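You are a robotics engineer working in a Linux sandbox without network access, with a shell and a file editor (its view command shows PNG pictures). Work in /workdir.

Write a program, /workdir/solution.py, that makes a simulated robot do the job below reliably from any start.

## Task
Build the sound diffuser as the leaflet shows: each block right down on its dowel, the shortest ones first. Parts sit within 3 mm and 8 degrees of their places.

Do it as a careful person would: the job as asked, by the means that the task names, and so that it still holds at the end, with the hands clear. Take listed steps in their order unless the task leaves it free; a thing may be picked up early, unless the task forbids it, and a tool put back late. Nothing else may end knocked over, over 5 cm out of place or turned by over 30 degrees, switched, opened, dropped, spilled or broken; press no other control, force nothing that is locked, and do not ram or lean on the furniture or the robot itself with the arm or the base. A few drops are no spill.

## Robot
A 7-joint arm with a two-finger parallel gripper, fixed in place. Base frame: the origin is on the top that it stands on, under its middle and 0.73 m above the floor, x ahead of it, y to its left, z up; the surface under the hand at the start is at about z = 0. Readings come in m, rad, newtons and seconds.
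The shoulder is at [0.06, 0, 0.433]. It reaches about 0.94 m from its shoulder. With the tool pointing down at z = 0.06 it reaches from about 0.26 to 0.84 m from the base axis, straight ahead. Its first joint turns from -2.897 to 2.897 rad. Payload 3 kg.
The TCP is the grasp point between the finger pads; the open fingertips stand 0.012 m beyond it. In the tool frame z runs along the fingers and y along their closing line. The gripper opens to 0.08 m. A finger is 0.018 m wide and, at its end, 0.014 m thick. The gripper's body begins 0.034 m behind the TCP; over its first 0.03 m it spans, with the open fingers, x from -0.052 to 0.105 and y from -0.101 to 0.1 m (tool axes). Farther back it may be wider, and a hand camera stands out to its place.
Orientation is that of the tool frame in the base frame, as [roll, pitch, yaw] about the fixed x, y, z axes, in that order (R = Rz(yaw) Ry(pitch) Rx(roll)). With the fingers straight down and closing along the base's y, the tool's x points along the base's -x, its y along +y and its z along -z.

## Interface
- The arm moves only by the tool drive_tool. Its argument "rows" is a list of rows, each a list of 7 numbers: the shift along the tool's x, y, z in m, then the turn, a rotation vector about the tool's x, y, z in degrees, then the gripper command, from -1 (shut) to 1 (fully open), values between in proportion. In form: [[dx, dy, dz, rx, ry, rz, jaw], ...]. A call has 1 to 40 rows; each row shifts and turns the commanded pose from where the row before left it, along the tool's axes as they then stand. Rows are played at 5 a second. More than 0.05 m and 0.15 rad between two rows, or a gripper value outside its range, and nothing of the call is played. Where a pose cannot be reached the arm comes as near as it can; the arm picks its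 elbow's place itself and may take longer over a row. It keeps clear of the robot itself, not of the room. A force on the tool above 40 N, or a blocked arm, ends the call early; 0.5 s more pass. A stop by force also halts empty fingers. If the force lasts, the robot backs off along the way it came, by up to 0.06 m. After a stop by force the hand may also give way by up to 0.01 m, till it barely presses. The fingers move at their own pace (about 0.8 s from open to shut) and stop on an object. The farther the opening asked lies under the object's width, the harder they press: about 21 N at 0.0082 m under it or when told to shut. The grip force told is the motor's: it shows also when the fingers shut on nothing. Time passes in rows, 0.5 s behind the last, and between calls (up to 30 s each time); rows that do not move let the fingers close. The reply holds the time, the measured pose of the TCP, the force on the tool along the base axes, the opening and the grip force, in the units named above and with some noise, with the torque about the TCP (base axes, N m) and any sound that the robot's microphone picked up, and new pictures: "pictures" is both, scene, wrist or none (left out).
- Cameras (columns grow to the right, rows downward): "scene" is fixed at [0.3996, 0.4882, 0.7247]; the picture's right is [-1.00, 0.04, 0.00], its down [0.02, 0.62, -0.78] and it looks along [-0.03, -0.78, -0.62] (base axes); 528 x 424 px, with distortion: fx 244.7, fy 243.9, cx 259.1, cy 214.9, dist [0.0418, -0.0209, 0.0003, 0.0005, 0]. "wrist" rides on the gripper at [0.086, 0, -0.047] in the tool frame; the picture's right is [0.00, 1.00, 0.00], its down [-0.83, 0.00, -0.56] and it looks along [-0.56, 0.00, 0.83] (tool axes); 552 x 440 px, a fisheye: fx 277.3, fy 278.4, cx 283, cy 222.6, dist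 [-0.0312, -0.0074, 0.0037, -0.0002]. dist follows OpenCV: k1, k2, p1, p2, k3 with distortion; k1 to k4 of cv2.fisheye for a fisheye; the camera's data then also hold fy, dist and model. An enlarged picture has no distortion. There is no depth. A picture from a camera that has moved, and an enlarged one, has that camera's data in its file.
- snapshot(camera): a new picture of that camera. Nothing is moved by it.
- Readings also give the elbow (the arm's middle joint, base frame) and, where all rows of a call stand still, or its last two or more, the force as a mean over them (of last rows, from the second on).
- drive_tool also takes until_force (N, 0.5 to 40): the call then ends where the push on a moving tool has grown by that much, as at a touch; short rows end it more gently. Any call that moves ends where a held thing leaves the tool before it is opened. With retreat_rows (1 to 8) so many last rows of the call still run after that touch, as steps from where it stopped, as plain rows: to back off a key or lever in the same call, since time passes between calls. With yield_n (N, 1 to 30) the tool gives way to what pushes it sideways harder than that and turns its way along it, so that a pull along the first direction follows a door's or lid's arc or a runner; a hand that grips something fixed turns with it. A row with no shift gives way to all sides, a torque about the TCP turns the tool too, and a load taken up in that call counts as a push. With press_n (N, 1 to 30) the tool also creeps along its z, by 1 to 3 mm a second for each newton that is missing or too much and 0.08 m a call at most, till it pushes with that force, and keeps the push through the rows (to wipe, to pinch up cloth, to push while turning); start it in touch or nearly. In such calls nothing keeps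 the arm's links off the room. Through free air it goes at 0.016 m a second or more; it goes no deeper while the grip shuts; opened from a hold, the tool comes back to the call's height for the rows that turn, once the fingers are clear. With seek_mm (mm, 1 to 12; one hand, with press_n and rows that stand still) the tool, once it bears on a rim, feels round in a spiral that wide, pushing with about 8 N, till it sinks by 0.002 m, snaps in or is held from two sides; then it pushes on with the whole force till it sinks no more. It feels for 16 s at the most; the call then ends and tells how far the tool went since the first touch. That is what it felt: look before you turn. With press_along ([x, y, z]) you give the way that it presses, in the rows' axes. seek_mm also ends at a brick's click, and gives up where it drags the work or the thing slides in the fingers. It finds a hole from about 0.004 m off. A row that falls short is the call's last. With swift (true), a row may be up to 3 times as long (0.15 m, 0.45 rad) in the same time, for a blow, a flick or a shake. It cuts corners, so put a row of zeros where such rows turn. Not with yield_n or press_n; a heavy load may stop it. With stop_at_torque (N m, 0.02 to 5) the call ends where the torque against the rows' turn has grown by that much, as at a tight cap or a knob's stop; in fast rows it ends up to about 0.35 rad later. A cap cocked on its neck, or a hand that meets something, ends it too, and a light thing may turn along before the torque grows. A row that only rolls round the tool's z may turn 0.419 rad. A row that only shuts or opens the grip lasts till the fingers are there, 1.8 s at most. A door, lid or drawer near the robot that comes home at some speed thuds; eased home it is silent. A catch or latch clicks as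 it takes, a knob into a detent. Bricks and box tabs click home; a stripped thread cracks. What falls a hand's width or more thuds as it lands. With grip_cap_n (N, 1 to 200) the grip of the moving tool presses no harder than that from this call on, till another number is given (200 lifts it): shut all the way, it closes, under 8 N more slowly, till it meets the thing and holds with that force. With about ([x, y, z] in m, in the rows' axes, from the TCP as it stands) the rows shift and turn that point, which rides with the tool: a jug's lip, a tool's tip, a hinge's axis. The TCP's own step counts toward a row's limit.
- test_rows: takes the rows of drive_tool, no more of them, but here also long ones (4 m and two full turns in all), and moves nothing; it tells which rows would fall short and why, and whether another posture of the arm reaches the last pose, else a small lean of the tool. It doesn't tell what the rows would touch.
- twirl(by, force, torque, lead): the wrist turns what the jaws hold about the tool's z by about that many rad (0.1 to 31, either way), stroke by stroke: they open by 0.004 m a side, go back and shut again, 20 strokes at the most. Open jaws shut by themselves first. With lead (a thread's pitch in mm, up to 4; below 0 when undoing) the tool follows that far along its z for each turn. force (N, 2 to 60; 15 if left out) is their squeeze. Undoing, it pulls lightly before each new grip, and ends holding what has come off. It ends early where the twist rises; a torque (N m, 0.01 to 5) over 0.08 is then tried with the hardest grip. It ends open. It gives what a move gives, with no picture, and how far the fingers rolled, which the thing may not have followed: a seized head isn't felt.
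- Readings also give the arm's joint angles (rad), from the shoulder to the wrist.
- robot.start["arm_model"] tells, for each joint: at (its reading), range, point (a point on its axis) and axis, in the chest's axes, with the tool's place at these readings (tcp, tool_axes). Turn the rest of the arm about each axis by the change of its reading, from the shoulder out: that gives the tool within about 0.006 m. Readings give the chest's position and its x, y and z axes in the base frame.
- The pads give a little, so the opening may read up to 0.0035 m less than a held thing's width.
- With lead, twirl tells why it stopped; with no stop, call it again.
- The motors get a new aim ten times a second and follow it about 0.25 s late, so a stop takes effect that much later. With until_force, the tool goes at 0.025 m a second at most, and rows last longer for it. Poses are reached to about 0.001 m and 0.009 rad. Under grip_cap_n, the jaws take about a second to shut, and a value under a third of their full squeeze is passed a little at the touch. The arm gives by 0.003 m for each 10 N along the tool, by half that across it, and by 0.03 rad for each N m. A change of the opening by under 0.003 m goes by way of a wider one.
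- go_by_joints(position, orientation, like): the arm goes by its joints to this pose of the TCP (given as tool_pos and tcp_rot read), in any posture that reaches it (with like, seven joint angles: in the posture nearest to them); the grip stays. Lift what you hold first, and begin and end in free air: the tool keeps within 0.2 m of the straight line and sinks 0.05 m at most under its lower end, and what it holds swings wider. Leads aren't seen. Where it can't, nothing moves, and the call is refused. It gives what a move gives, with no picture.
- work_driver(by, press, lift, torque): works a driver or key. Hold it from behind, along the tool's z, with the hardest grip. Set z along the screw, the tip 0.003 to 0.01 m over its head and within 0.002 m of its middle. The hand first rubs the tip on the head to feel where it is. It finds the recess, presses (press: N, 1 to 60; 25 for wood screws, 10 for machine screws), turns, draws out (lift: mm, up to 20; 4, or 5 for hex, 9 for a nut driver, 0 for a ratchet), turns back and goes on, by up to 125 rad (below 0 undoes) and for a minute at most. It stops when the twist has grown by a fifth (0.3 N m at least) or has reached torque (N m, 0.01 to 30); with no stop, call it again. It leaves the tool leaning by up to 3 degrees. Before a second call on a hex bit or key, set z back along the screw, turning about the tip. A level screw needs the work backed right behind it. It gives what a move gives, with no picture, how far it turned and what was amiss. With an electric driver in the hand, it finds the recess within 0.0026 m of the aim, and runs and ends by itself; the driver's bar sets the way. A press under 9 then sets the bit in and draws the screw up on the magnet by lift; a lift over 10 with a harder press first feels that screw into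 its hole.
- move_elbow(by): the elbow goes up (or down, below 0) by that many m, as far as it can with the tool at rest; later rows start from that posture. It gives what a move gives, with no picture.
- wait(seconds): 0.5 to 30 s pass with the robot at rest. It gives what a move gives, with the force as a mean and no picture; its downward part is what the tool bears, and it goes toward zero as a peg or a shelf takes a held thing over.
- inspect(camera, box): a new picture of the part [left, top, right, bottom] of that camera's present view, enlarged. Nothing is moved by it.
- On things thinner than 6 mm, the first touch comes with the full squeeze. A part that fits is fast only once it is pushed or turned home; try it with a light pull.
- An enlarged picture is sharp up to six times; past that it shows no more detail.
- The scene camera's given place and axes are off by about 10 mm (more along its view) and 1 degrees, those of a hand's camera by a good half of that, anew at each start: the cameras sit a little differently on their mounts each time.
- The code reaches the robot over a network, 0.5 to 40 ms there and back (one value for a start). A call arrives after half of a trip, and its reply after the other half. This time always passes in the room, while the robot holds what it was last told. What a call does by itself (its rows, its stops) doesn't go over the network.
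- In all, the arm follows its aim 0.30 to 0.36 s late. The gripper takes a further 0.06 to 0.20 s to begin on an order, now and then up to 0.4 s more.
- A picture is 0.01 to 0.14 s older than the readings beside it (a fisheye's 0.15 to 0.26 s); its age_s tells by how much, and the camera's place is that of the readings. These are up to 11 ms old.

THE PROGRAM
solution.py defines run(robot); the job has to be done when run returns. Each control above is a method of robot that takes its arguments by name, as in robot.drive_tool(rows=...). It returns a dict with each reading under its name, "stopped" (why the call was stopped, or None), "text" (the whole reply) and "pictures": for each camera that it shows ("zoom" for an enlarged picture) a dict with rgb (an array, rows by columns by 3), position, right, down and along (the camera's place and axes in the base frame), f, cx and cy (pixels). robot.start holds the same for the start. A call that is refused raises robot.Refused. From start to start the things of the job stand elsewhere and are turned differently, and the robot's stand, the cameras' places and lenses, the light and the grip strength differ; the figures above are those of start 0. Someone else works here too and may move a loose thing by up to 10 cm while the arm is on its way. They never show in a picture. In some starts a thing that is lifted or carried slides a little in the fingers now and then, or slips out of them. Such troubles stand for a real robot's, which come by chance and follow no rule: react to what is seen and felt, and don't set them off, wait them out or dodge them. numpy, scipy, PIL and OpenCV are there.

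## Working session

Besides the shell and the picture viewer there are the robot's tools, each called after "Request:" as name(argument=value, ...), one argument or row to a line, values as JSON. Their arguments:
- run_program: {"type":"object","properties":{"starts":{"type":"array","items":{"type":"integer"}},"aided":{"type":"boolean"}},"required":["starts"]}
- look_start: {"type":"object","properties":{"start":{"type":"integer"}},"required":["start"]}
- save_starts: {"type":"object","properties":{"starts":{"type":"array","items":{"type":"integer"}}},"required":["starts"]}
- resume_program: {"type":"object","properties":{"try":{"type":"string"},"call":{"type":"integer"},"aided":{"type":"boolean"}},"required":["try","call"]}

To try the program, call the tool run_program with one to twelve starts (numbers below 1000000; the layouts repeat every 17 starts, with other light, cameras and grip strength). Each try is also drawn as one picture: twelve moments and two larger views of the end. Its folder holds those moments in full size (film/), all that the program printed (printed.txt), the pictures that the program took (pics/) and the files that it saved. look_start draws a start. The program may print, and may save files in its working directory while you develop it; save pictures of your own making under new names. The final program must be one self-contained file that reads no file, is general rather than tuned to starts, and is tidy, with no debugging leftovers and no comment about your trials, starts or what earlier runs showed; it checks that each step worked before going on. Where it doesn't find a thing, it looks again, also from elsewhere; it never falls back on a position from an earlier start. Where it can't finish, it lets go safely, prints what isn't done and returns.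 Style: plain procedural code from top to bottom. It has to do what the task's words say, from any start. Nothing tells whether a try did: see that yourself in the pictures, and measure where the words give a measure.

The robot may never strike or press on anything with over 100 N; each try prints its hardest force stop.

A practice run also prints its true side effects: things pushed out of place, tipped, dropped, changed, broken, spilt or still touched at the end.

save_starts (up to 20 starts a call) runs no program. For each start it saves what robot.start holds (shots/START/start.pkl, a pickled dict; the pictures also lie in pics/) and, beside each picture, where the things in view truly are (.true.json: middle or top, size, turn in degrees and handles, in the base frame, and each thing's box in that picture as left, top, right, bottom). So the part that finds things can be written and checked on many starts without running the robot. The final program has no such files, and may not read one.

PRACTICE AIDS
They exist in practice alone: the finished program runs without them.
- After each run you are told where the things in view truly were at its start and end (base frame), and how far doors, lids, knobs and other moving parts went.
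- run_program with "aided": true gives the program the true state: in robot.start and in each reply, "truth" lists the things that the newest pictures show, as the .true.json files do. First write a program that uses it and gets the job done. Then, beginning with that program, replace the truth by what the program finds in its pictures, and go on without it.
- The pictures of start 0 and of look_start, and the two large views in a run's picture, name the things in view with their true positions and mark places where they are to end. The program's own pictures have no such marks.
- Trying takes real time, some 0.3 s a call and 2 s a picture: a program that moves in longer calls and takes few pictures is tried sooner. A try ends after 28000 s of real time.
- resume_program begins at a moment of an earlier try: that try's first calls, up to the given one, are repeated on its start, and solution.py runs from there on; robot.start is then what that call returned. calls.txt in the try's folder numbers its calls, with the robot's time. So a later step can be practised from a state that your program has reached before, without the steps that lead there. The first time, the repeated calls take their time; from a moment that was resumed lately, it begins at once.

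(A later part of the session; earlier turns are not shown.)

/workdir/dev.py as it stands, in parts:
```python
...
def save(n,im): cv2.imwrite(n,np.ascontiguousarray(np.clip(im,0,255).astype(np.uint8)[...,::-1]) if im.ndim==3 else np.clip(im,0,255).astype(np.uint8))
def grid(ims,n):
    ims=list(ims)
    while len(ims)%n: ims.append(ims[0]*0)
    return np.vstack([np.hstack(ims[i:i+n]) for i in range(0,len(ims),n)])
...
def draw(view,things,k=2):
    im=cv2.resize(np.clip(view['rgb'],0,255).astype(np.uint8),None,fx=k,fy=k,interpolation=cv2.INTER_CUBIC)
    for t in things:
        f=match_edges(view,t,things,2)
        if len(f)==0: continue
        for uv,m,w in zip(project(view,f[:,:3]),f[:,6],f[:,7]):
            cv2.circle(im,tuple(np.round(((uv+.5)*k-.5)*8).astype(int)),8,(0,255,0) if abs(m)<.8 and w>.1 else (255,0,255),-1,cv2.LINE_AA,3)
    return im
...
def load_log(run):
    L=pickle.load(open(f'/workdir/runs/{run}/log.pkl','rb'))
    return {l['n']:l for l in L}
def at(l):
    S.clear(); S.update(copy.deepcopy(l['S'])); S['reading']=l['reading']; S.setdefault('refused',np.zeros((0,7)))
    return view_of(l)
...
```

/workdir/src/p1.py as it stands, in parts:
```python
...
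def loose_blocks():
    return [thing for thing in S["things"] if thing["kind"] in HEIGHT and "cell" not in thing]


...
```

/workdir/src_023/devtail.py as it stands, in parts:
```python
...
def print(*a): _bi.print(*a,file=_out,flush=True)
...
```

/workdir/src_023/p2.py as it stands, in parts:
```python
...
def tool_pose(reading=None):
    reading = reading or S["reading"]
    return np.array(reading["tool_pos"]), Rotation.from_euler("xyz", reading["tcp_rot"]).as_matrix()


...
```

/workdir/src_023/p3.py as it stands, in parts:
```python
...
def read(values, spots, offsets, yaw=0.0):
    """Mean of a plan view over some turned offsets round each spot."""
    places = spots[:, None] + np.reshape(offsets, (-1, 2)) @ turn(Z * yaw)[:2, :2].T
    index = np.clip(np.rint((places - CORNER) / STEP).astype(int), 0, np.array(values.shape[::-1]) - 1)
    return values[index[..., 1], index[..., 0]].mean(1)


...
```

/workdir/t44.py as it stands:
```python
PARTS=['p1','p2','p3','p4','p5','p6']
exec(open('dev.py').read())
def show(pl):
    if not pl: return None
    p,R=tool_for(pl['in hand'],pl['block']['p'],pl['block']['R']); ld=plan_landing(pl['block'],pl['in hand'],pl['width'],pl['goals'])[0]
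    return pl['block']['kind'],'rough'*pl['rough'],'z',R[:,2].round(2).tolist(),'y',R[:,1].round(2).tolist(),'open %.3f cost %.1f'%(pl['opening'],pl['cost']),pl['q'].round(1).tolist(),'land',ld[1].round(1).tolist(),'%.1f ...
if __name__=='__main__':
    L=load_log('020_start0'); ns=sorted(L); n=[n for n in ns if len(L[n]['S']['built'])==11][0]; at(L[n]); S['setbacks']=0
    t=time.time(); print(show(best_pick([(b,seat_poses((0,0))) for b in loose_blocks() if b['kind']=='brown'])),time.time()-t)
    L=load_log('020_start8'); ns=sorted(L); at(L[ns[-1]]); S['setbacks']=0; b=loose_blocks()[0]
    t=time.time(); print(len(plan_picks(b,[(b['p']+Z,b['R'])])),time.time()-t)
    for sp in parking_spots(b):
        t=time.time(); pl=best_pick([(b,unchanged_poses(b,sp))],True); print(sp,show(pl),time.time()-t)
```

Request:
run_program(
  starts=[112,113,114,115,116,117,118,119,120,121,122,123],
)

```text
start 112: the program ran to its end; ended at 990 s after 590 calls; force stops 0; side effects: none; picture: runs/027_start112/film.png
truly, at the start (base frame, m): cream diffuser block middle [0.322, 0.075, 0.024], turned -132.0 degrees; cream diffuser block middle [0.272, 0.024, 0.024], turned -136.0 degrees; cream diffuser block middle [0.221, -0.027, 0.024], turned -138.0 degrees; teal diffuser block middle [0.371, 0.027, 0.037], turned -139.0 degrees; teal diffuser block middle [0.32, -0.024, 0.037], turned -130.0 degrees; teal diffuser block middle [0.269, -0.075, 0.037], turned -133.0 degrees; teal diffuser block middle [0.419, -0.021, 0.037], turned -137.0 degrees; orange diffuser block middle [-0.049, -0.297, 0.049], turned -132.0 degrees; orange diffuser block middle [0.001, -0.246, 0.049], turned -140.0 degrees; orange diffuser block middle [-0.052, -0.396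, 0.049], turned -137.0 degrees; brown diffuser block middle [-0.001, -0.345, 0.062], turned -134.0 degrees; brown diffuser block middle [0.049, -0.294, 0.062], turned -137.0 degrees; brown diffuser block middle [-0.004, -0.444, 0.062], turned -137.0 degrees; brown diffuser block middle [0.047, -0.393, 0.062], turned -137.0 degrees; diffuser leaflet middle [0.46, -0.118, 0.148], turned -135.0 degrees; iron heat dial middle [0.781, 0.315, 0.169], turned to 0.0 degrees (shut 0.0, open 270.0)
truly, at the end (base frame, m): cream diffuser block middle [0.395, 0.267, 0.033], turned -134.0 degrees; cream diffuser block middle [0.281, 0.323, 0.033], turned -45.0 degrees; cream diffuser block middle [0.282, 0.266, 0.033], turned 136.0 degrees; teal diffuser block middle [0.367, 0.239, 0.046], turned -134.0 degrees; teal diffuser block middle [0.31, 0.238, 0.046], turned -44.0 degrees; teal diffuser block middle [0.226, 0.266, 0.046], turned -44.0 degrees; teal diffuser block middle [0.338, 0.323, 0.046], turned -44.0 degrees; orange diffuser block middle [0.366, 0.295, 0.058], turned 46.0 degrees; orange diffuser block middle [0.31, 0.295, 0.058], turned 46.0 degrees; orange diffuser block middle [0.254, 0.294, 0.058], turned -45.0 degrees; orange diffuser block middle [0.311, 0.182, 0.058], turned -45.0 degrees; brown diffuser block middle [0.339, 0.21, 0.071], turned 46.0 degrees; brown diffuser block middle [0.254, 0.238, 0.071], turned 45.0 degrees; brown diffuser block middle [0.31, 0.351, 0.071], turned -44.0 degrees; brown diffuser block middle [0.339, 0.267, 0.071], turned 45.0 degrees; diffuser back plate middle [0.31, 0.266, 0.017], turned -45.0 degrees
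truly, parts that move: iron heat dial turns from 0 (shut) to 270 (open) degrees: 0 at the start, 0 to 0 on the way, 0 at the end; sliding door slides from 0 (shut) to 970 (open) mm: 970 at the start, 970 to 970 on the way, 970 at the end
END #590 t=990 built 15 cpu 74

start 113: the program ran to its end; ended at 956 s after 578 calls; force stops 0; side effects: none; picture: runs/027_start113/film.png
truly, at the start (base frame, m): cream diffuser block middle [0.322, 0.075, 0.024], turned -132.0 degrees; cream diffuser block middle [0.272, 0.024, 0.024], turned -136.0 degrees; cream diffuser block middle [0.221, -0.027, 0.024], turned -138.0 degrees; teal diffuser block middle [0.371, 0.027, 0.037], turned -139.0 degrees; teal diffuser block middle [0.32, -0.024, 0.037], turned -130.0 degrees; teal diffuser block middle [0.269, -0.075, 0.037], turned -133.0 degrees; teal diffuser block middle [0.419, -0.021, 0.037], turned -137.0 degrees; orange diffuser block middle [-0.049, -0.297, 0.049], turned -132.0 degrees; orange diffuser block middle [0.001, -0.246, 0.049], turned -140.0 degrees; orange diffuser block middle [-0.052, -0.396, 0.049], turned -137.0 degrees; brown diffuser block middle [-0.001, -0.345, 0.062], turned -134.0 degrees; brown diffuser block middle [0.049, -0.294, 0.062], turned -137.0 degrees; brown diffuser block middle [-0.004, -0.444, 0.062], turned -137.0 degrees; brown diffuser block middle [0.047, -0.393, 0.062], turned -137.0 degrees; diffuser leaflet middle [0.46, -0.118, 0.148], turned -135.0 degrees; sliding door middle [0.324, -0.368, 0.311], slid to 0.97 (shut 0.0, open 0.97)
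truly, at the end (base frame, m): cream diffuser block middle [0.398, 0.252, 0.033], turned -135.0 degrees; cream diffuser block middle [0.285, 0.31, 0.033], turned -45.0 degrees; cream diffuser block middle [0.285, 0.253, 0.033], turned 135.0 degrees; teal diffuser block middle [0.369, 0.224, 0.046], turned -135.0 degrees; teal diffuser block middle [0.313, 0.225, 0.046], turned -135.0 degrees; teal diffuser block middle [0.229, 0.254, 0.046], turned -45.0 degrees; teal diffuser block middle [0.342, 0.309, 0.046], turned -45.0 degrees; orange diffuser block middle [0.37, 0.281, 0.058], turned 44.0 degrees; orange diffuser block middle [0.314, 0.281, 0.058], turned 45.0 degrees; orange diffuser block middle [0.257, 0.282, 0.058], turned -45.0 degrees; orange diffuser block middle [0.312, 0.168, 0.058], turned -46.0 degrees; brown diffuser block middle [0.341, 0.196, 0.071], turned 45.0 degrees; brown diffuser block middle [0.256, 0.225, 0.071], turned 45.0 degrees; brown diffuser block middle [0.314, 0.338, 0.071], turned 45.0 degrees; brown diffuser block middle [0.342, 0.253, 0.071], turned -45.0 degrees; diffuser back plate middle [0.313, 0.253, 0.017], turned -46.0 degrees
truly, parts that move: sliding door slides from 0 (shut) to 970 (open) mm: 970 at the start, 970 to 970 on the way, 970 at the end
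END #578 t=956 built 15 cpu 70

start 114: the program ran to its end; ended at 940 s after 574 calls; force stops 0; side effects: none; picture: runs/027_start114/film.png
truly, at the start (base frame, m): cream diffuser block middle [0.322, 0.075, 0.024], turned -132.0 degrees; cream diffuser block middle [0.272, 0.024, 0.024], turned -136.0 degrees; cream diffuser block middle [0.221, -0.027, 0.024], turned -138.0 degrees; teal diffuser block middle [0.371, 0.027, 0.037], turned -139.0 degrees; teal diffuser block middle [0.32, -0.024, 0.037], turned -130.0 degrees; teal diffuser block middle [0.269, -0.075, 0.037], turned -133.0 degrees; teal diffuser block middle [0.419, -0.021, 0.037], turned -137.0 degrees; orange diffuser block middle [-0.049, -0.297, 0.049], turned -132.0 degrees; orange diffuser block middle [0.001, -0.246, 0.049], turned -140.0 degrees; orange diffuser block middle [-0.052, -0.396, 0.049], turned -137.0 degrees; brown diffuser block middle [-0.001, -0.345, 0.062], turned -134.0 degrees; brown diffuser block middle [0.05, -0.294, 0.062], turned -137.0 degrees; brown diffuser block middle [-0.004, -0.444, 0.062], turned -137.0 degrees; brown diffuser block middle [0.047, -0.393, 0.062], turned -137.0 degrees; diffuser leaflet middle [0.46, -0.118, 0.148], turned -135.0 degrees; iron heat dial middle [0.781, 0.315, 0.169], turned to 0.0 degrees (shut 0.0, open 270.0)
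truly, at the end (base frame, m): cream diffuser block middle [0.404, 0.261, 0.033], turned -134.0 degrees; cream diffuser block middle [0.29, 0.317, 0.033], turned -44.0 degrees; cream diffuser block middle [0.29, 0.26, 0.033], turned 135.0 degrees; teal diffuser block middle [0.376, 0.233, 0.046], turned -135.0 degrees; teal diffuser block middle [0.319, 0.232, 0.046], turned -134.0 degrees; teal diffuser block middle [0.234, 0.26, 0.046], turned -45.0 degrees; teal diffuser block middle [0.347, 0.317, 0.046], turned -45.0 degrees; orange diffuser block middle [0.376, 0.289, 0.058], turned -45.0 degrees; orange diffuser block middle [0.318, 0.289, 0.058], turned 45.0 degrees; orange diffuser block middle [0.262, 0.289, 0.058], turned -45.0 degrees; orange diffuser block middle [0.319, 0.176, 0.058], turned -45.0 degrees; brown diffuser block middle [0.347, 0.204, 0.071], turned 45.0 degrees; brown diffuser block middle [0.263, 0.231, 0.071], turned 45.0 degrees; brown diffuser block middle [0.318, 0.346, 0.071], turned -134.0 degrees; brown diffuser block middle [0.348, 0.26, 0.071], turned -44.0 degrees; diffuser back plate middle [0.319, 0.26, 0.017], turned -45.0 degrees
truly, parts that move: iron heat dial turns from 0 (shut) to 270 (open) degrees: 0 at the start, 0 to 0 on the way, 0 at the end; sliding door slides from 0 (shut) to 970 (open) mm: 970 at the start, 970 to 970 on the way, 970 at the end
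END #574 t=940 built 15 cpu 70

start 115: the program ran to its end; ended at 962 s after 575 calls; force stops 0; side effects: none; picture: runs/027_start115/film.png
truly, at the start (base frame, m): cream diffuser block middle [0.322, 0.075, 0.024], turned -132.0 degrees; cream diffuser block middle [0.272, 0.024, 0.024], turned -136.0 degrees; cream diffuser block middle [0.221, -0.027, 0.024], turned -138.0 degrees; teal diffuser block middle [0.371, 0.027, 0.037], turned -139.0 degrees; teal diffuser block middle [0.32, -0.024, 0.037], turned -130.0 degrees; teal diffuser block middle [0.269, -0.075, 0.037], turned -133.0 degrees; teal diffuser block middle [0.419, -0.021, 0.037], turned -137.0 degrees; orange diffuser block middle [-0.049, -0.297, 0.049], turned -132.0 degrees; orange diffuser block middle [0.001, -0.246, 0.049], turned -140.0 degrees; orange diffuser block middle [-0.052, -0.396, 0.049], turned -137.0 degrees; brown diffuser block middle [-0.001, -0.345, 0.062], turned -134.0 degrees; brown diffuser block middle [0.049, -0.294, 0.062], turned -137.0 degrees; brown diffuser block middle [-0.004, -0.444, 0.062], turned -137.0 degrees; brown diffuser block middle [0.047, -0.393, 0.062], turned -137.0 degrees; diffuser leaflet middle [0.46, -0.118, 0.148], turned -135.0 degrees; sliding door middle [0.324, -0.368, 0.311], slid to 0.97 (shut 0.0, open 0.97)
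truly, at the end (base frame, m): cream diffuser block middle [0.397, 0.252, 0.033], turned -135.0 degrees; cream diffuser block middle [0.284, 0.309, 0.033], turned -44.0 degrees; cream diffuser block middle [0.284, 0.252, 0.033], turned 135.0 degrees; teal diffuser block middle [0.369, 0.224, 0.046], turned -135.0 degrees; teal diffuser block middle [0.312, 0.224, 0.046], turned -135.0 degrees; teal diffuser block middle [0.227, 0.251, 0.046], turned -45.0 degrees; teal diffuser block middle [0.34, 0.309, 0.046], turned -45.0 degrees; orange diffuser block middle [0.368, 0.28, 0.058], turned 45.0 degrees; orange diffuser block middle [0.312, 0.28, 0.058], turned 45.0 degrees; orange diffuser block middle [0.256, 0.28, 0.058], turned -45.0 degrees; orange diffuser block middle [0.312, 0.167, 0.058], turned -45.0 degrees; brown diffuser block middle [0.34, 0.195, 0.071], turned 45.0 degrees; brown diffuser block middle [0.256, 0.223, 0.071], turned 45.0 degrees; brown diffuser block middle [0.312, 0.336, 0.071], turned 45.0 degrees; brown diffuser block middle [0.34, 0.252, 0.071], turned -45.0 degrees; diffuser back plate middle [0.312, 0.252, 0.017], turned -45.0 degrees
truly, parts that move: sliding door slides from 0 (shut) to 970 (open) mm: 970 at the start, 970 to 970 on the way, 970 at the end
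END #575 t=962 built 15 cpu 68

start 116: the program ran to its end; ended at 974 s after 586 calls; force stops 0; side effects: none; picture: runs/027_start116/film.png
truly, at the start (base frame, m): cream diffuser block middle [0.322, 0.075, 0.024], turned -132.0 degrees; cream diffuser block middle [0.272, 0.024, 0.024], turned -136.0 degrees; cream diffuser block middle [0.221, -0.027, 0.024], turned -138.0 degrees; teal diffuser block middle [0.371, 0.027, 0.037], turned -139.0 degrees; teal diffuser block middle [0.32, -0.024, 0.037], turned -130.0 degrees; teal diffuser block middle [0.269, -0.075, 0.037], turned -133.0 degrees; teal diffuser block middle [0.419, -0.021, 0.037], turned -137.0 degrees; orange diffuser block middle [-0.049, -0.297, 0.049], turned -132.0 degrees; orange diffuser block middle [0.001, -0.246, 0.049], turned -140.0 degrees; orange diffuser block middle [-0.052, -0.396, 0.049], turned -137.0 degrees; brown diffuser block middle [-0.001, -0.345, 0.062], turned -134.0 degrees; brown diffuser block middle [0.05, -0.294, 0.062], turned -137.0 degrees; brown diffuser block middle [-0.004, -0.444, 0.062], turned -137.0 degrees; brown diffuser block middle [0.047, -0.393, 0.062], turned -137.0 degrees; sliding door middle [0.325, -0.368, 0.311], slid to 0.97 (shut 0.0, open 0.97); diffuser back plate middle [0.159, -0.185, 0.026], turned -135.0 degrees
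truly, at the end (base frame, m): cream diffuser block middle [0.396, 0.254, 0.033], turned -45.0 degrees; cream diffuser block middle [0.283, 0.311, 0.033], turned -45.0 degrees; cream diffuser block middle [0.283, 0.255, 0.033], turned 45.0 degrees; teal diffuser block middle [0.368, 0.226, 0.046], turned -135.0 degrees; teal diffuser block middle [0.311, 0.226, 0.046], turned -135.0 degrees; teal diffuser block middle [0.227, 0.255, 0.046], turned -45.0 degrees; teal diffuser block middle [0.34, 0.311, 0.046], turned -45.0 degrees; orange diffuser block middle [0.368, 0.283, 0.058], turned 45.0 degrees; orange diffuser block middle [0.311, 0.283, 0.058], turned 45.0 degrees; orange diffuser block middle [0.255, 0.283, 0.058], turned -45.0 degrees; orange diffuser block middle [0.311, 0.169, 0.058], turned -45.0 degrees; brown diffuser block middle [0.339, 0.198, 0.071], turned 45.0 degrees; brown diffuser block middle [0.254, 0.227, 0.071], turned 46.0 degrees; brown diffuser block middle [0.311, 0.339, 0.071], turned 45.0 degrees; brown diffuser block middle [0.339, 0.254, 0.071], turned -45.0 degrees; diffuser back plate middle [0.311, 0.254, 0.017], turned -45.0 degrees
truly, parts that move: sliding door slides from 0 (shut) to 970 (open) mm: 970 at the start, 970 to 970 on the way, 970 at the end
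END #586 t=974 built 15 cpu 72

start 117: the program ran to its end; ended at 1155 s after 697 calls; force stops 0; side effects: none; picture: runs/027_start117/film.png
truly, at the start (base frame, m): cream diffuser block middle [0.322, 0.075, 0.024], turned -132.0 degrees; cream diffuser block middle [0.272, 0.024, 0.024], turned -136.0 degrees; cream diffuser block middle [0.221, -0.027, 0.024], turned -138.0 degrees; teal diffuser block middle [0.371, 0.027, 0.037], turned -139.0 degrees; teal diffuser block middle [0.32, -0.024, 0.037], turned -130.0 degrees; teal diffuser block middle [0.269, -0.075, 0.037], turned -133.0 degrees; teal diffuser block middle [0.419, -0.021, 0.037], turned -137.0 degrees; orange diffuser block middle [-0.1, -0.348, 0.049], turned -138.0 degrees; orange diffuser block middle [-0.049, -0.297, 0.049], turned -132.0 degrees; orange diffuser block middle [0.001, -0.246, 0.049], turned -140.0 degrees; orange diffuser block middle [-0.052, -0.396, 0.049], turned -137.0 degrees; brown diffuser block middle [-0.001, -0.345, 0.062], turned -134.0 degrees; brown diffuser block middle [0.05, -0.294, 0.062], turned -137.0 degrees; brown diffuser block middle [-0.004, -0.444, 0.062], turned -137.0 degrees; brown diffuser block middle [0.047, -0.393, 0.062], turned -137.0 degrees; sliding door middle [0.325, -0.368, 0.311], slid to 0.97 (shut 0.0, open 0.97)
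truly, at the end (base frame, m): cream diffuser block middle [0.396, 0.253, 0.033], turned -135.0 degrees; cream diffuser block middle [0.284, 0.309, 0.033], turned -45.0 degrees; cream diffuser block middle [0.284, 0.253, 0.033], turned 136.0 degrees; teal diffuser block middle [0.368, 0.225, 0.046], turned -135.0 degrees; teal diffuser block middle [0.312, 0.225, 0.046], turned -135.0 degrees; teal diffuser block middle [0.227, 0.252, 0.046], turned -45.0 degrees; teal diffuser block middle [0.34, 0.309, 0.046], turned -45.0 degrees; orange diffuser block middle [0.368, 0.282, 0.058], turned 45.0 degrees; orange diffuser block middle [0.312, 0.281, 0.058], turned 45.0 degrees; orange diffuser block middle [0.256, 0.281, 0.058], turned -45.0 degrees; orange diffuser block middle [0.312, 0.168, 0.058], turned 135.0 degrees; brown diffuser block middle [0.34, 0.196, 0.071], turned 46.0 degrees; brown diffuser block middle [0.255, 0.225, 0.071], turned 45.0 degrees; brown diffuser block middle [0.312, 0.338, 0.071], turned 45.0 degrees; brown diffuser block middle [0.34, 0.253, 0.071], turned 45.0 degrees; diffuser back plate middle [0.312, 0.253, 0.017], turned -45.0 degrees
truly, parts that move: sliding door slides from 0 (shut) to 970 (open) mm: 970 at the start, 970 to 970 on the way, 970 at the end
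END #697 t=1155 built 15 cpu 87

start 118: the program ran to its end; ended at 1070 s after 636 calls; force stops 0; side effects: none; picture: runs/027_start118/film.png
truly, at the start (base frame, m): cream diffuser block middle [0.322, 0.075, 0.024], turned -132.0 degrees; cream diffuser block middle [0.272, 0.024, 0.024], turned -136.0 degrees; cream diffuser block middle [0.221, -0.027, 0.024], turned -138.0 degrees; teal diffuser block middle [0.371, 0.027, 0.037], turned -139.0 degrees; teal diffuser block middle [0.32, -0.024, 0.037], turned -130.0 degrees; teal diffuser block middle [0.269, -0.075, 0.037], turned -133.0 degrees; teal diffuser block middle [0.419, -0.021, 0.037], turned -137.0 degrees; orange diffuser block middle [-0.049, -0.297, 0.049], turned -132.0 degrees; orange diffuser block middle [0.001, -0.246, 0.049], turned -140.0 degrees; orange diffuser block middle [-0.052, -0.396, 0.049], turned -137.0 degrees; brown diffuser block middle [-0.001, -0.345, 0.062], turned -134.0 degrees; brown diffuser block middle [0.05, -0.294, 0.062], turned -137.0 degrees; brown diffuser block middle [-0.004, -0.444, 0.062], turned -137.0 degrees; brown diffuser block middle [0.047, -0.393, 0.062], turned -137.0 degrees; sliding door middle [0.325, -0.368, 0.311], slid to 0.97 (shut 0.0, open 0.97); diffuser back plate middle [0.159, -0.185, 0.026], turned -135.0 degrees
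truly, at the end (base frame, m): cream diffuser block middle [0.395, 0.253, 0.033], turned -135.0 degrees; cream diffuser block middle [0.281, 0.308, 0.033], turned -45.0 degrees; cream diffuser block middle [0.282, 0.252, 0.033], turned 136.0 degrees; teal diffuser block middle [0.367, 0.224, 0.046], turned -134.0 degrees; teal diffuser block middle [0.31, 0.224, 0.046], turned -134.0 degrees; teal diffuser block middle [0.225, 0.251, 0.046], turned -45.0 degrees; teal diffuser block middle [0.338, 0.309, 0.046], turned -46.0 degrees; orange diffuser block middle [0.366, 0.281, 0.058], turned 43.0 degrees; orange diffuser block middle [0.31, 0.281, 0.058], turned 46.0 degrees; orange diffuser block middle [0.254, 0.28, 0.058], turned -44.0 degrees; orange diffuser block middle [0.311, 0.167, 0.058], turned -45.0 degrees; brown diffuser block middle [0.338, 0.252, 0.071], turned 45.0 degrees; brown diffuser block middle [0.339, 0.196, 0.071], turned 46.0 degrees; brown diffuser block middle [0.309, 0.337, 0.071], turned 45.0 degrees; brown diffuser block middle [0.254, 0.223, 0.071], turned 45.0 degrees; diffuser back plate middle [0.31, 0.252, 0.017], turned -45.0 degrees
truly, parts that move: sliding door slides from 0 (shut) to 970 (open) mm: 970 at the start, 970 to 970 on the way, 970 at the end
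END #636 t=1070 built 15 cpu 81

start 119: the program ran to its end; ended at 1191 s after 702 calls; force stops 0; side effects: none; picture: runs/027_start119/film.png
truly, at the start (base frame, m): cream diffuser block middle [0.322, 0.075, 0.024], turned -132.0 degrees; cream diffuser block middle [0.272, 0.024, 0.024], turned -136.0 degrees; cream diffuser block middle [0.221, -0.027, 0.024], turned -138.0 degrees; teal diffuser block middle [0.371, 0.027, 0.037], turned -139.0 degrees; teal diffuser block middle [0.32, -0.024, 0.037], turned -130.0 degrees; teal diffuser block middle [0.269, -0.075, 0.037], turned -133.0 degrees; teal diffuser block middle [0.419, -0.021, 0.037], turned -137.0 degrees; orange diffuser block middle [-0.049, -0.297, 0.049], turned -132.0 degrees; orange diffuser block middle [0.001, -0.246, 0.049], turned -140.0 degrees; orange diffuser block middle [-0.052, -0.396, 0.049], turned -137.0 degrees; brown diffuser block middle [-0.001, -0.345, 0.062], turned -134.0 degrees; brown diffuser block middle [0.05, -0.294, 0.062], turned -137.0 degrees; brown diffuser block middle [-0.004, -0.444, 0.062], turned -137.0 degrees; brown diffuser block middle [0.047, -0.393, 0.062], turned -137.0 degrees; diffuser leaflet middle [0.452, -0.129, 0.148], turned -135.0 degrees; iron heat dial middle [0.781, 0.315, 0.169], turned to 0.0 degrees (shut 0.0, open 270.0)
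truly, at the end (base frame, m): cream diffuser block middle [0.398, 0.257, 0.033], turned -135.0 degrees; cream diffuser block middle [0.284, 0.312, 0.033], turned -44.0 degrees; cream diffuser block middle [0.284, 0.255, 0.033], turned 135.0 degrees; teal diffuser block middle [0.37, 0.228, 0.046], turned -134.0 degrees; teal diffuser block middle [0.313, 0.228, 0.046], turned -135.0 degrees; teal diffuser block middle [0.228, 0.254, 0.046], turned -44.0 degrees; teal diffuser block middle [0.34, 0.313, 0.046], turned -44.0 degrees; orange diffuser block middle [0.369, 0.285, 0.058], turned 46.0 degrees; orange diffuser block middle [0.314, 0.17, 0.058], turned -44.0 degrees; orange diffuser block middle [0.313, 0.284, 0.058], turned 136.0 degrees; orange diffuser block middle [0.256, 0.283, 0.058], turned -44.0 degrees; brown diffuser block middle [0.342, 0.199, 0.071], turned 46.0 degrees; brown diffuser block middle [0.257, 0.227, 0.071], turned -44.0 degrees; brown diffuser block middle [0.312, 0.34, 0.071], turned 46.0 degrees; brown diffuser block middle [0.342, 0.256, 0.071], turned -44.0 degrees; diffuser back plate middle [0.313, 0.256, 0.017], turned -44.0 degrees
truly, parts that move: iron heat dial turns from 0 (shut) to 270 (open) degrees: 0 at the start, 0 to 0 on the way, 0 at the end; sliding door slides from 0 (shut) to 970 (open) mm: 970 at the start, 970 to 970 on the way, 970 at the end
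END #702 t=1191 built 15 cpu 90

start 120: the program ran to its end; ended at 987 s after 613 calls; force stops 0; side effects: none; picture: runs/027_start120/film.png
truly, at the start (base frame, m): cream diffuser block middle [0.322, 0.075, 0.024], turned -132.0 degrees; cream diffuser block middle [0.272, 0.024, 0.024], turned -136.0 degrees; cream diffuser block middle [0.221, -0.027, 0.024], turned -138.0 degrees; teal diffuser block middle [0.371, 0.027, 0.037], turned -139.0 degrees; teal diffuser block middle [0.32, -0.024, 0.037], turned -130.0 degrees; teal diffuser block middle [0.269, -0.075, 0.037], turned -133.0 degrees; teal diffuser block middle [0.419, -0.021, 0.037], turned -137.0 degrees; orange diffuser block middle [-0.119, -0.366, 0.049], turned 59.0 degrees; orange diffuser block middle [-0.049, -0.297, 0.049], turned -132.0 degrees; orange diffuser block middle [0.001, -0.246, 0.049], turned -140.0 degrees; orange diffuser block middle [-0.052, -0.396, 0.049], turned -137.0 degrees; brown diffuser block middle [-0.001, -0.345, 0.062], turned -134.0 degrees; brown diffuser block middle [0.05, -0.294, 0.062], turned -137.0 degrees; brown diffuser block middle [0.0, -0.461, 0.062], turned -28.0 degrees; brown diffuser block middle [0.047, -0.393, 0.062], turned -137.0 degrees; sliding door middle [0.325, -0.368, 0.311], slid to 0.97 (shut 0.0, open 0.97)
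truly, at the end (base frame, m): cream diffuser block middle [0.394, 0.268, 0.033], turned -135.0 degrees; cream diffuser block middle [0.281, 0.323, 0.033], turned -44.0 degrees; cream diffuser block middle [0.282, 0.267, 0.033], turned 135.0 degrees; teal diffuser block middle [0.367, 0.239, 0.046], turned -134.0 degrees; teal diffuser block middle [0.31, 0.239, 0.046], turned -44.0 degrees; teal diffuser block middle [0.225, 0.266, 0.046], turned -44.0 degrees; teal diffuser block middle [0.338, 0.324, 0.046], turned -45.0 degrees; orange diffuser block middle [0.367, 0.296, 0.058], turned -134.0 degrees; orange diffuser block middle [0.31, 0.295, 0.058], turned 46.0 degrees; orange diffuser block middle [0.311, 0.182, 0.058], turned -45.0 degrees; orange diffuser block middle [0.253, 0.295, 0.058], turned 46.0 degrees; brown diffuser block middle [0.254, 0.238, 0.071], turned -44.0 degrees; brown diffuser block middle [0.339, 0.211, 0.071], turned -44.0 degrees; brown diffuser block middle [0.309, 0.352, 0.071], turned 136.0 degrees; brown diffuser block middle [0.338, 0.267, 0.071], turned 46.0 degrees; diffuser back plate middle [0.31, 0.267, 0.017], turned -44.0 degrees
truly, parts that move: sliding door slides from 0 (shut) to 970 (open) mm: 970 at the start, 970 to 970 on the way, 970 at the end; iron heat dial turns from 0 (shut) to 270 (open) degrees: 0 at the start, 0 to 0 on the way, 0 at the end
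END #613 t=987 built 15 cpu 73

start 121: the program ran to its end; ended at 981 s after 578 calls; force stops 0; side effects: none; picture: runs/027_start121/film.png
truly, at the start (base frame, m): cream diffuser block middle [0.322, 0.075, 0.024], turned -132.0 degrees; cream diffuser block middle [0.272, 0.024, 0.024], turned -136.0 degrees; cream diffuser block middle [0.221, -0.027, 0.024], turned -138.0 degrees; teal diffuser block middle [0.398, 0.043, 0.037], turned 138.0 degrees; teal diffuser block middle [0.32, -0.024, 0.037], turned -130.0 degrees; teal diffuser block middle [0.269, -0.075, 0.037], turned -133.0 degrees; teal diffuser block middle [0.445, 0.006, 0.037], turned -112.0 degrees; orange diffuser block middle [-0.049, -0.297, 0.049], turned -132.0 degrees; orange diffuser block middle [0.001, -0.246, 0.049], turned -140.0 degrees; orange diffuser block middle [-0.052, -0.396, 0.049], turned -137.0 degrees; brown diffuser block middle [-0.001, -0.345, 0.062], turned -134.0 degrees; brown diffuser block middle [0.049, -0.294, 0.062], turned -137.0 degrees; brown diffuser block middle [-0.021, -0.451, 0.062], turned -171.0 degrees; brown diffuser block middle [0.047, -0.393, 0.062], turned -137.0 degrees; sliding door middle [0.324, -0.368, 0.311], slid to 0.97 (shut 0.0, open 0.97); diffuser leaflet middle [0.46, -0.118, 0.148], turned -135.0 degrees
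truly, at the end (base frame, m): cream diffuser block middle [0.4, 0.252, 0.033], turned -135.0 degrees; cream diffuser block middle [0.286, 0.309, 0.033], turned -45.0 degrees; cream diffuser block middle [0.287, 0.252, 0.033], turned 135.0 degrees; teal diffuser block middle [0.343, 0.309, 0.046], turned 135.0 degrees; teal diffuser block middle [0.315, 0.224, 0.046], turned -135.0 degrees; teal diffuser block middle [0.23, 0.252, 0.046], turned -45.0 degrees; teal diffuser block middle [0.371, 0.224, 0.046], turned -45.0 degrees; orange diffuser block middle [0.371, 0.281, 0.058], turned 45.0 degrees; orange diffuser block middle [0.315, 0.281, 0.058], turned 45.0 degrees; orange diffuser block middle [0.259, 0.28, 0.058], turned -45.0 degrees; orange diffuser block middle [0.315, 0.168, 0.058], turned -45.0 degrees; brown diffuser block middle [0.343, 0.196, 0.071], turned 45.0 degrees; brown diffuser block middle [0.258, 0.224, 0.071], turned -45.0 degrees; brown diffuser block middle [0.315, 0.337, 0.071], turned -45.0 degrees; brown diffuser block middle [0.343, 0.253, 0.071], turned -45.0 degrees; diffuser back plate middle [0.315, 0.252, 0.017], turned -45.0 degrees
truly, parts that move: sliding door slides from 0 (shut) to 970 (open) mm: 970 at the start, 970 to 970 on the way, 970 at the end
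END #578 t=981 built 15 cpu 71

start 122: the program ran to its end; ended at 993 s after 592 calls; force stops 0; side effects: none; picture: runs/027_start122/film.png
truly, at the start (base frame, m): cream diffuser block middle [0.322, 0.075, 0.024], turned -132.0 degrees; cream diffuser block middle [0.272, 0.024, 0.024], turned -136.0 degrees; cream diffuser block middle [0.221, -0.027, 0.024], turned -138.0 degrees; teal diffuser block middle [0.356, 0.016, 0.037], turned 138.0 degrees; teal diffuser block middle [0.32, -0.024, 0.037], turned -130.0 degrees; teal diffuser block middle [0.269, -0.075, 0.037], turned -133.0 degrees; teal diffuser block middle [0.419, -0.021, 0.037], turned -137.0 degrees; orange diffuser block middle [-0.049, -0.297, 0.049], turned -132.0 degrees; orange diffuser block middle [0.001, -0.246, 0.049], turned -140.0 degrees; orange diffuser block middle [-0.052, -0.396, 0.049], turned -137.0 degrees; brown diffuser block middle [-0.001, -0.345, 0.062], turned -134.0 degrees; brown diffuser block middle [0.05, -0.294, 0.062], turned -137.0 degrees; brown diffuser block middle [-0.004, -0.444, 0.062], turned -137.0 degrees; brown diffuser block middle [0.047, -0.393, 0.062], turned -137.0 degrees; diffuser leaflet middle [0.46, -0.118, 0.148], turned -135.0 degrees
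truly, at the end (base frame, m): cream diffuser block middle [0.397, 0.253, 0.033], turned -45.0 degrees; cream diffuser block middle [0.283, 0.31, 0.033], turned -45.0 degrees; cream diffuser block middle [0.283, 0.253, 0.033], turned 135.0 degrees; teal diffuser block middle [0.368, 0.225, 0.046], turned 135.0 degrees; teal diffuser block middle [0.312, 0.225, 0.046], turned -135.0 degrees; teal diffuser block middle [0.227, 0.253, 0.046], turned -44.0 degrees; teal diffuser block middle [0.34, 0.31, 0.046], turned -44.0 degrees; orange diffuser block middle [0.368, 0.282, 0.058], turned 45.0 degrees; orange diffuser block middle [0.311, 0.282, 0.058], turned 46.0 degrees; orange diffuser block middle [0.255, 0.281, 0.058], turned -45.0 degrees; orange diffuser block middle [0.312, 0.168, 0.058], turned -44.0 degrees; brown diffuser block middle [0.34, 0.197, 0.071], turned 45.0 degrees; brown diffuser block middle [0.255, 0.225, 0.071], turned -45.0 degrees; brown diffuser block middle [0.311, 0.338, 0.071], turned 45.0 degrees; brown diffuser block middle [0.34, 0.253, 0.071], turned -45.0 degrees; diffuser back plate middle [0.311, 0.253, 0.017], turned -45.0 degrees
truly, parts that move: sliding door slides from 0 (shut) to 970 (open) mm: 970 at the start, 970 to 970 on the way, 970 at the end
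END #592 t=993 built 15 cpu 68

start 123: the program ran to its end; ended at 1069 s after 661 calls; force stops 0; side effects: none; picture: runs/027_start123/film.png
truly, at the start (base frame, m): cream diffuser block middle [0.322, 0.075, 0.024], turned -132.0 degrees; cream diffuser block middle [0.272, 0.024, 0.024], turned -136.0 degrees; cream diffuser block middle [0.221, -0.027, 0.024], turned -138.0 degrees; teal diffuser block middle [0.371, 0.027, 0.037], turned -139.0 degrees; teal diffuser block middle [0.332, -0.028, 0.037], turned -8.0 degrees; teal diffuser block middle [0.269, -0.075, 0.037], turned -133.0 degrees; teal diffuser block middle [0.419, -0.021, 0.037], turned -137.0 degrees; orange diffuser block middle [-0.049, -0.297, 0.049], turned -132.0 degrees; orange diffuser block middle [0.001, -0.246, 0.049], turned -140.0 degrees; orange diffuser block middle [-0.052, -0.396, 0.049], turned -137.0 degrees; brown diffuser block middle [-0.001, -0.345, 0.062], turned -134.0 degrees; brown diffuser block middle [0.049, -0.294, 0.062], turned -137.0 degrees; brown diffuser block middle [-0.004, -0.444, 0.062], turned -137.0 degrees; brown diffuser block middle [0.047, -0.393, 0.062], turned -137.0 degrees; diffuser leaflet middle [0.46, -0.118, 0.148], turned -135.0 degrees; sliding door middle [0.324, -0.368, 0.311], slid to 0.97 (shut 0.0, open 0.97)
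truly, at the end (base frame, m): cream diffuser block middle [0.402, 0.261, 0.033], turned -135.0 degrees; cream diffuser block middle [0.289, 0.316, 0.033], turned -44.0 degrees; cream diffuser block middle [0.289, 0.26, 0.033], turned 135.0 degrees; teal diffuser block middle [0.375, 0.232, 0.046], turned -135.0 degrees; teal diffuser block middle [0.318, 0.232, 0.046], turned 46.0 degrees; teal diffuser block middle [0.233, 0.259, 0.046], turned -44.0 degrees; teal diffuser block middle [0.346, 0.317, 0.046], turned -45.0 degrees; orange diffuser block middle [0.374, 0.289, 0.058], turned -45.0 degrees; orange diffuser block middle [0.317, 0.288, 0.058], turned 46.0 degrees; orange diffuser block middle [0.261, 0.288, 0.058], turned -45.0 degrees; orange diffuser block middle [0.318, 0.175, 0.058], turned -45.0 degrees; brown diffuser block middle [0.346, 0.203, 0.071], turned 46.0 degrees; brown diffuser block middle [0.261, 0.231, 0.071], turned 45.0 degrees; brown diffuser block middle [0.317, 0.345, 0.071], turned -135.0 degrees; brown diffuser block middle [0.346, 0.26, 0.071], turned -45.0 degrees; diffuser back plate middle [0.318, 0.26, 0.017], turned -44.0 degrees
truly, parts that move: sliding door slides from 0 (shut) to 970 (open) mm: 970 at the start, 970 to 970 on the way, 970 at the end
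END #661 t=1069 built 15 cpu 80
```

```bash
cd /workdir; for r in runs/027_start*; do echo "== $r refused $(grep -c REFUSED $r/dev.txt) press $(grep -c 'PRESS' $r/dev.txt) seek $(grep -c SEEK $r/dev.txt) lowF $(grep -c 'lowered False' $r/dev.txt)"; grep "Setback\|STOCK\|SET DOWN\|TEXT\|out of reach\|posture off\|route\|ROUGH\|forget\|Done\|Not done" $r/dev.txt | grep -v "^#[0-9]* t=1[0-9][0-9] SET DOWN \[0.3[01]" | cut -c1-170; done
```

```text
== runs/027_start112 refused 0 press 1 seek 0 lowF 0
#51 t=92 SET DOWN [0.311, 0.266, 0.018]
  forget cream [0.271, 0.024, 0.024]
Setback: a block is no longer where it was.
#116 t=199 STOCK 15 [('cream', [0.317, 0.064, 0.024], 'up 1.00 agrees 0.75', '')]
  route 8
Done: every block sits on its dowel.
== runs/027_start113 refused 0 press 1 seek 0 lowF 0
#53 t=94 SET DOWN [0.312, 0.252, 0.018]
  route 9
  route 8
  route 10
Done: every block sits on its dowel.
== runs/027_start114 refused 0 press 2 seek 0 lowF 0
#50 t=90 SET DOWN [0.318, 0.259, 0.018]
  route 9
Done: every block sits on its dowel.
== runs/027_start115 refused 0 press 0 seek 0 lowF 0
#51 t=90 SET DOWN [0.311, 0.251, 0.018]
  route 9
Done: every block sits on its dowel.
== runs/027_start116 refused 0 press 1 seek 0 lowF 0
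#50 t=90 SET DOWN [0.311, 0.252, 0.018]
Setback: the fingers did not close on the cream part.
#141 t=240 STOCK 15 [('cream', [0.256, -0.023, 0.024], 'up 1.00 agrees 0.76', '')]
  route 9
  route 8
Done: every block sits on its dowel.
== runs/027_start117 refused 1 press 0 seek 0 lowF 0
#49 t=85 SET DOWN [0.311, 0.251, 0.018]
Setback: the orange part slipped out of the fingers.
#273 t=441 STOCK 15 [('orange', [-0.101, -0.348, 0.049], 'up 1.00 agrees 0.84', '')]
  route 9
Setback: the orange part slipped out of the fingers.
#335 t=541 STOCK 15 [('orange', [-0.049, -0.296, 0.049], 'up 1.00 agrees 0.86', '')]
Setback: the orange part slipped out of the fingers.
#353 t=574 STOCK 15 [('orange', [-0.049, -0.295, 0.049], 'up 1.00 agrees 0.90', '')]
  route 9
Setback: the orange part slipped out of the fingers.
#453 t=745 STOCK 15 [('orange', [-0.053, -0.398, 0.049], 'up 1.00 agrees 0.87', '')]
Setback: the brown part slipped out of the fingers.
#557 t=915 STOCK 15 [('brown', [0.047, -0.392, 0.062], 'up 1.00 agrees 0.79', '')]
Setback: the brown part slipped out of the fingers.
#614 t=1014 STOCK 15 [('brown', [0.038, -0.369, 0.062], 'up 1.00 agrees 0.68', '')]
Done: every block sits on its dowel.
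== runs/027_start118 refused 0 press 1 seek 0 lowF 0
#50 t=91 SET DOWN [0.311, 0.252, 0.018]
Setback: the teal part slipped out of the fingers.
#245 t=407 STOCK 15 [('teal', [0.287, 0.028, 0.036], 'up 1.00 agrees 0.69', '')]
Setback: the brown part slipped out of the fingers.
#497 t=827 STOCK 15 [('brown', [0.451, 0.103, 0.028], 'up -0.14 agrees 0.78', '')]
#586 t=980 SET DOWN [0.347, 0.018, 0.062]
Done: every block sits on its dowel.
== runs/027_start119 refused 1 press 1 seek 0 lowF 0
#52 t=90 SET DOWN [0.311, 0.252, 0.018]
Setback: the teal part slipped out of the fingers.
#181 t=286 STOCK 15 [('teal', [0.463, 0.067, 0.036], 'up 1.00 agrees 0.79', '')]
Setback: the orange part slipped out of the fingers.
#352 t=565 STOCK 15 [('orange', [0.169, 0.045, 0.019], 'up -0.00 agrees 0.83', '')]
#434 t=704 PICK ROUGH orange [0.169, 0.045, 0.019] head -151 lean 42 w 62/80 rise 0.05 cost 6.1 [ 0.5  0.5 -0.1  2.7  0.3  0.8 -0.6]
Setback: the fingers did not close on the orange part.
#453 t=740 STOCK 15 [('orange', [0.145, 0.054, 0.019], 'up -0.00 agrees 0.70', '')]
#456 t=746 PICK ROUGH orange [0.145, 0.054, 0.019] head -158 lean 59 w 62/69 rise 0.09 cost 8.0 [ 0.6  0.6 -0.   2.5  0.1  1.1  0.2]
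Setback: the fingers have no room at the block.
#462 t=762 PICK ROUGH orange [0.145, 0.054, 0.019] head -169 lean 59 w 62/74 rise 0.13 cost 9.7 [ 0.4  0.6 -0.   2.5  0.1  1.2  0.2]
#470 t=780 SET DOWN [0.389, 0.061, 0.028]
  forget orange [0.388, 0.059, 0.028]
#491 t=812 STOCK 15 [('orange', [0.383, 0.049, 0.028], 'up -0.00 agrees 0.72', '')]
Setback: the brown part slipped out of the fingers.
#624 t=1048 STOCK 15 [('brown', [-0.003, -0.342, 0.062], 'up 1.00 agrees 0.75', '')]
Done: every block sits on its dowel.
== runs/027_start120 refused 0 press 0 seek 0 lowF 0
#50 t=88 SET DOWN [0.311, 0.266, 0.018]
  route 8
  route 8
  route 8
  route 8
Setback: the brown part slipped out of the fingers.
#518 t=828 STOCK 15 [('brown', [0.027, -0.396, 0.028], 'up -0.00 agrees 0.74', '')]
Done: every block sits on its dowel.
== runs/027_start121 refused 0 press 1 seek 0 lowF 0
#50 t=89 SET DOWN [0.312, 0.251, 0.018]
  forget cream [0.22, -0.027, 0.024]
Setback: a block is no longer where it was.
#136 t=228 STOCK 15 [('cream', [0.271, 0.004, 0.024], 'up 1.00 agrees 0.72', '')]
  route 8
  route 8
Done: every block sits on its dowel.
== runs/027_start122 refused 0 press 0 seek 0 lowF 0
#50 t=90 SET DOWN [0.311, 0.252, 0.018]
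Setback: the orange part slipped out of the fingers.
#395 t=656 STOCK 15 [('orange', [-0.051, -0.396, 0.049], 'up 1.00 agrees 0.78', '')]
Done: every block sits on its dowel.
== runs/027_start123 refused 0 press 2 seek 1 lowF 0
#49 t=79 STOCK 15 [('cream', [0.322, 0.075, 0.024], 'up 1.00 agrees 0.78', '')]
  forget teal [0.269, -0.075, 0.036]
Setback: a block is no longer where it was.
#253 t=402 STOCK 15 [('teal', [0.361, -0.067, 0.036], 'up 1.00 agrees 0.70', '')]
Setback: the orange part slipped out of the fingers.
#432 t=687 STOCK 15 [('orange', [0.223, -0.005, 0.028], 'up -0.00 agrees 0.65', '')]
#440 t=710 SET DOWN [0.388, 0.062, 0.028]
Done: every block sits on its dowel.
```

View /workdir/runs/027_start119/film.png

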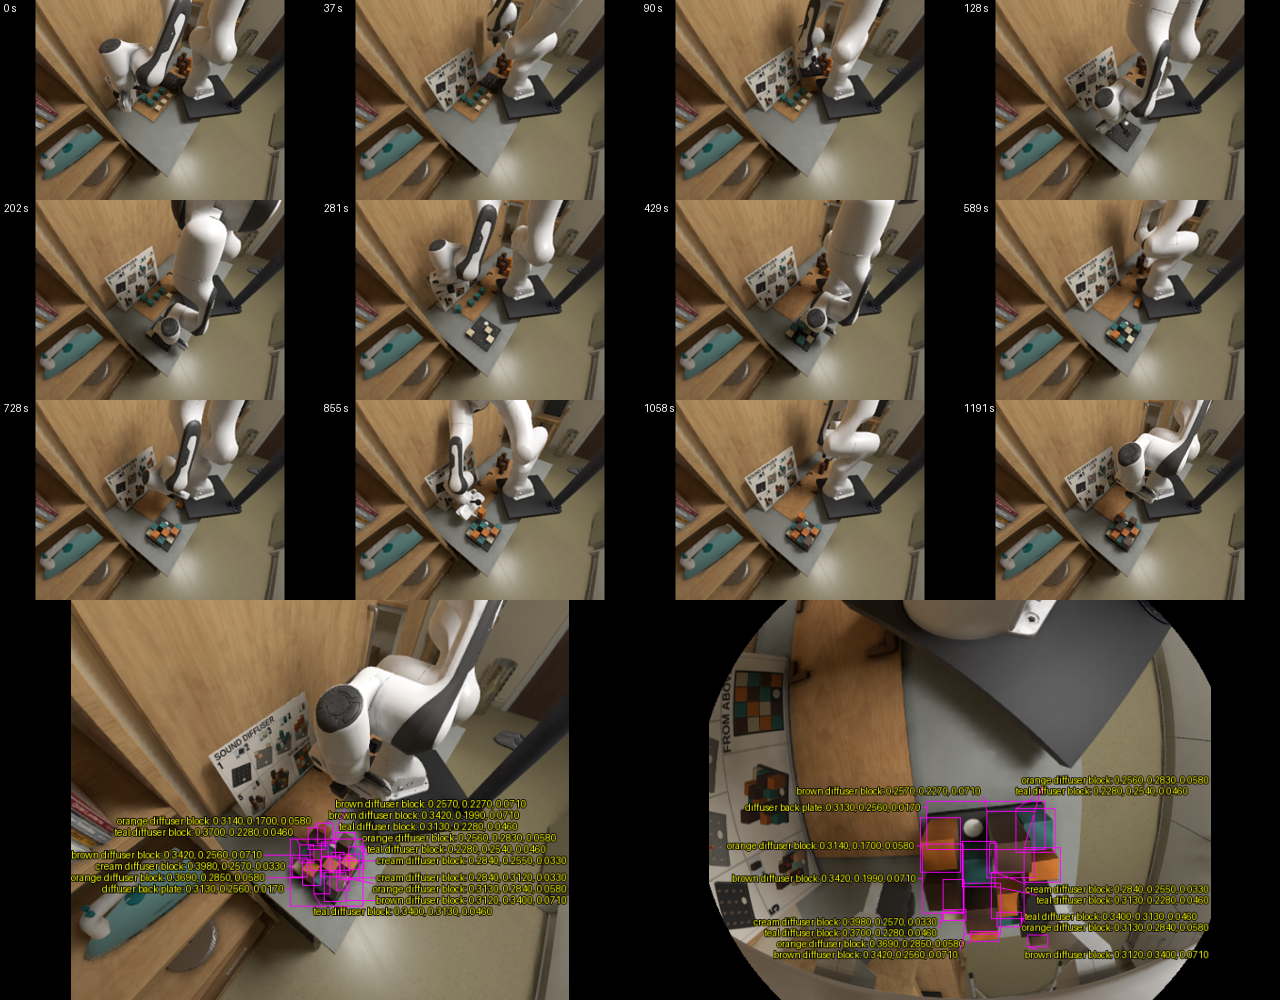

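```bash
cd /workdir && grep -n "#434" -A22 runs/027_start119/dev.txt | cut -c1-200; cat > t54.py <<'E'
exec(open('t44.py').read().split("if __name__")[0])
L=load_log('027_start119'); ns=[n for n in sorted(L) if 434<n<470]; print(ns)
ims=[]
for n in ns[:1]+ns[3:4]+ns[-2:]:
    v=at(L[n]); v['rgb']=255*(v['rgb']/255)**0.6; ims.append(draw(v,[b for b in loose_blocks() if b['kind']=='orange'],1))
    print([(b['p'].round(3),b['R'][:,2]) for b in loose_blocks() if b['kind']=='orange'],tool_pose()[0],tool_pose()[1][:,1],tool_pose()[1][:,2])
save('v/m.png',grid(ims,2))
E
python t54.py
```

```text
137:#434 t=704 PICK ROUGH orange [0.169, 0.045, 0.019] head -151 lean 42 w 62/80 rise 0.05 cost 6.1 [ 0.5  0.5 -0.1  2.7  0.3  0.8 -0.6]
138-  hole  [-0.53 -0.85 -0.  ]
139-  before grip  agrees 0.99
140-Setback: the fingers did not close on the orange part.
141-  hole unseen [-0.66 -0.75 -0.  ]
142-#453 t=740 STOCK 15 [('orange', [0.145, 0.054, 0.019], 'up -0.00 agrees 0.70', '')]
143-  hole  [-0.66 -0.75 -0.  ]
144-#456 t=746 PICK ROUGH orange [0.145, 0.054, 0.019] head -158 lean 59 w 62/69 rise 0.09 cost 8.0 [ 0.6  0.6 -0.   2.5  0.1  1.1  0.2]
145-  hole  [-0.64 -0.76 -0.  ]
146-Setback: the fingers have no room at the block.
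147-#462 t=762 PICK ROUGH orange [0.145, 0.054, 0.019] head -169 lean 59 w 62/74 rise 0.13 cost 9.7 [ 0.4  0.6 -0.   2.5  0.1  1.2  0.2]
148-  hole  [-0.65 -0.76 -0.  ]
149-  before grip  agrees 0.81
150-  in hand [-10.84  -9.59  25.1 ] w 0.0392
151-#470 t=780 SET DOWN [0.389, 0.061, 0.028]
152-  held [-10.84  -9.59  25.1 ] 
153-  #480 drive_tool z=0.0493 w=0.0389 F=[0.5, -0.8, 0.2]: stopped in row 15: touch 
154-  let go #480 t=795 bottom -10.9
155-  plate [312.74 255.68] -44.36 agrees 0.75 of 856 
156-  forget orange [0.388, 0.059, 0.028]
157-  hole unseen [ 0.7  -0.71 -0.  ]
158-#491 t=812 STOCK 15 [('orange', [0.383, 0.049, 0.028], 'up -0.00 agrees 0.72', '')]
159-  hole  [ 0.7  -0.71 -0.  ]
[439, 447, 450, 453, 456, 461, 466]
[(array([0.17, 0.04, 0.02]), array([-0.53, -0.85, -0.  ]))] [0.22 0.08 0.08] [-0.45  0.83  0.33] [-0.73 -0.14 -0.67]
[] [0.27 0.04 0.2 ] [-0.81  0.25  0.52] [-0.57 -0.2  -0.8 ]
[(array([0.14, 0.05, 0.02]), array([-0.66, -0.75, -0.  ]))] [0.23 0.11 0.08] [-0.37  0.92 -0.15] [-0.77 -0.4  -0.49]
[(array([0.14, 0.05, 0.02]), array([-0.64, -0.76, -0.  ]))] [0.27 0.1  0.1 ] [-0.18  0.97 -0.15] [-0.84 -0.23 -0.5 ]
```

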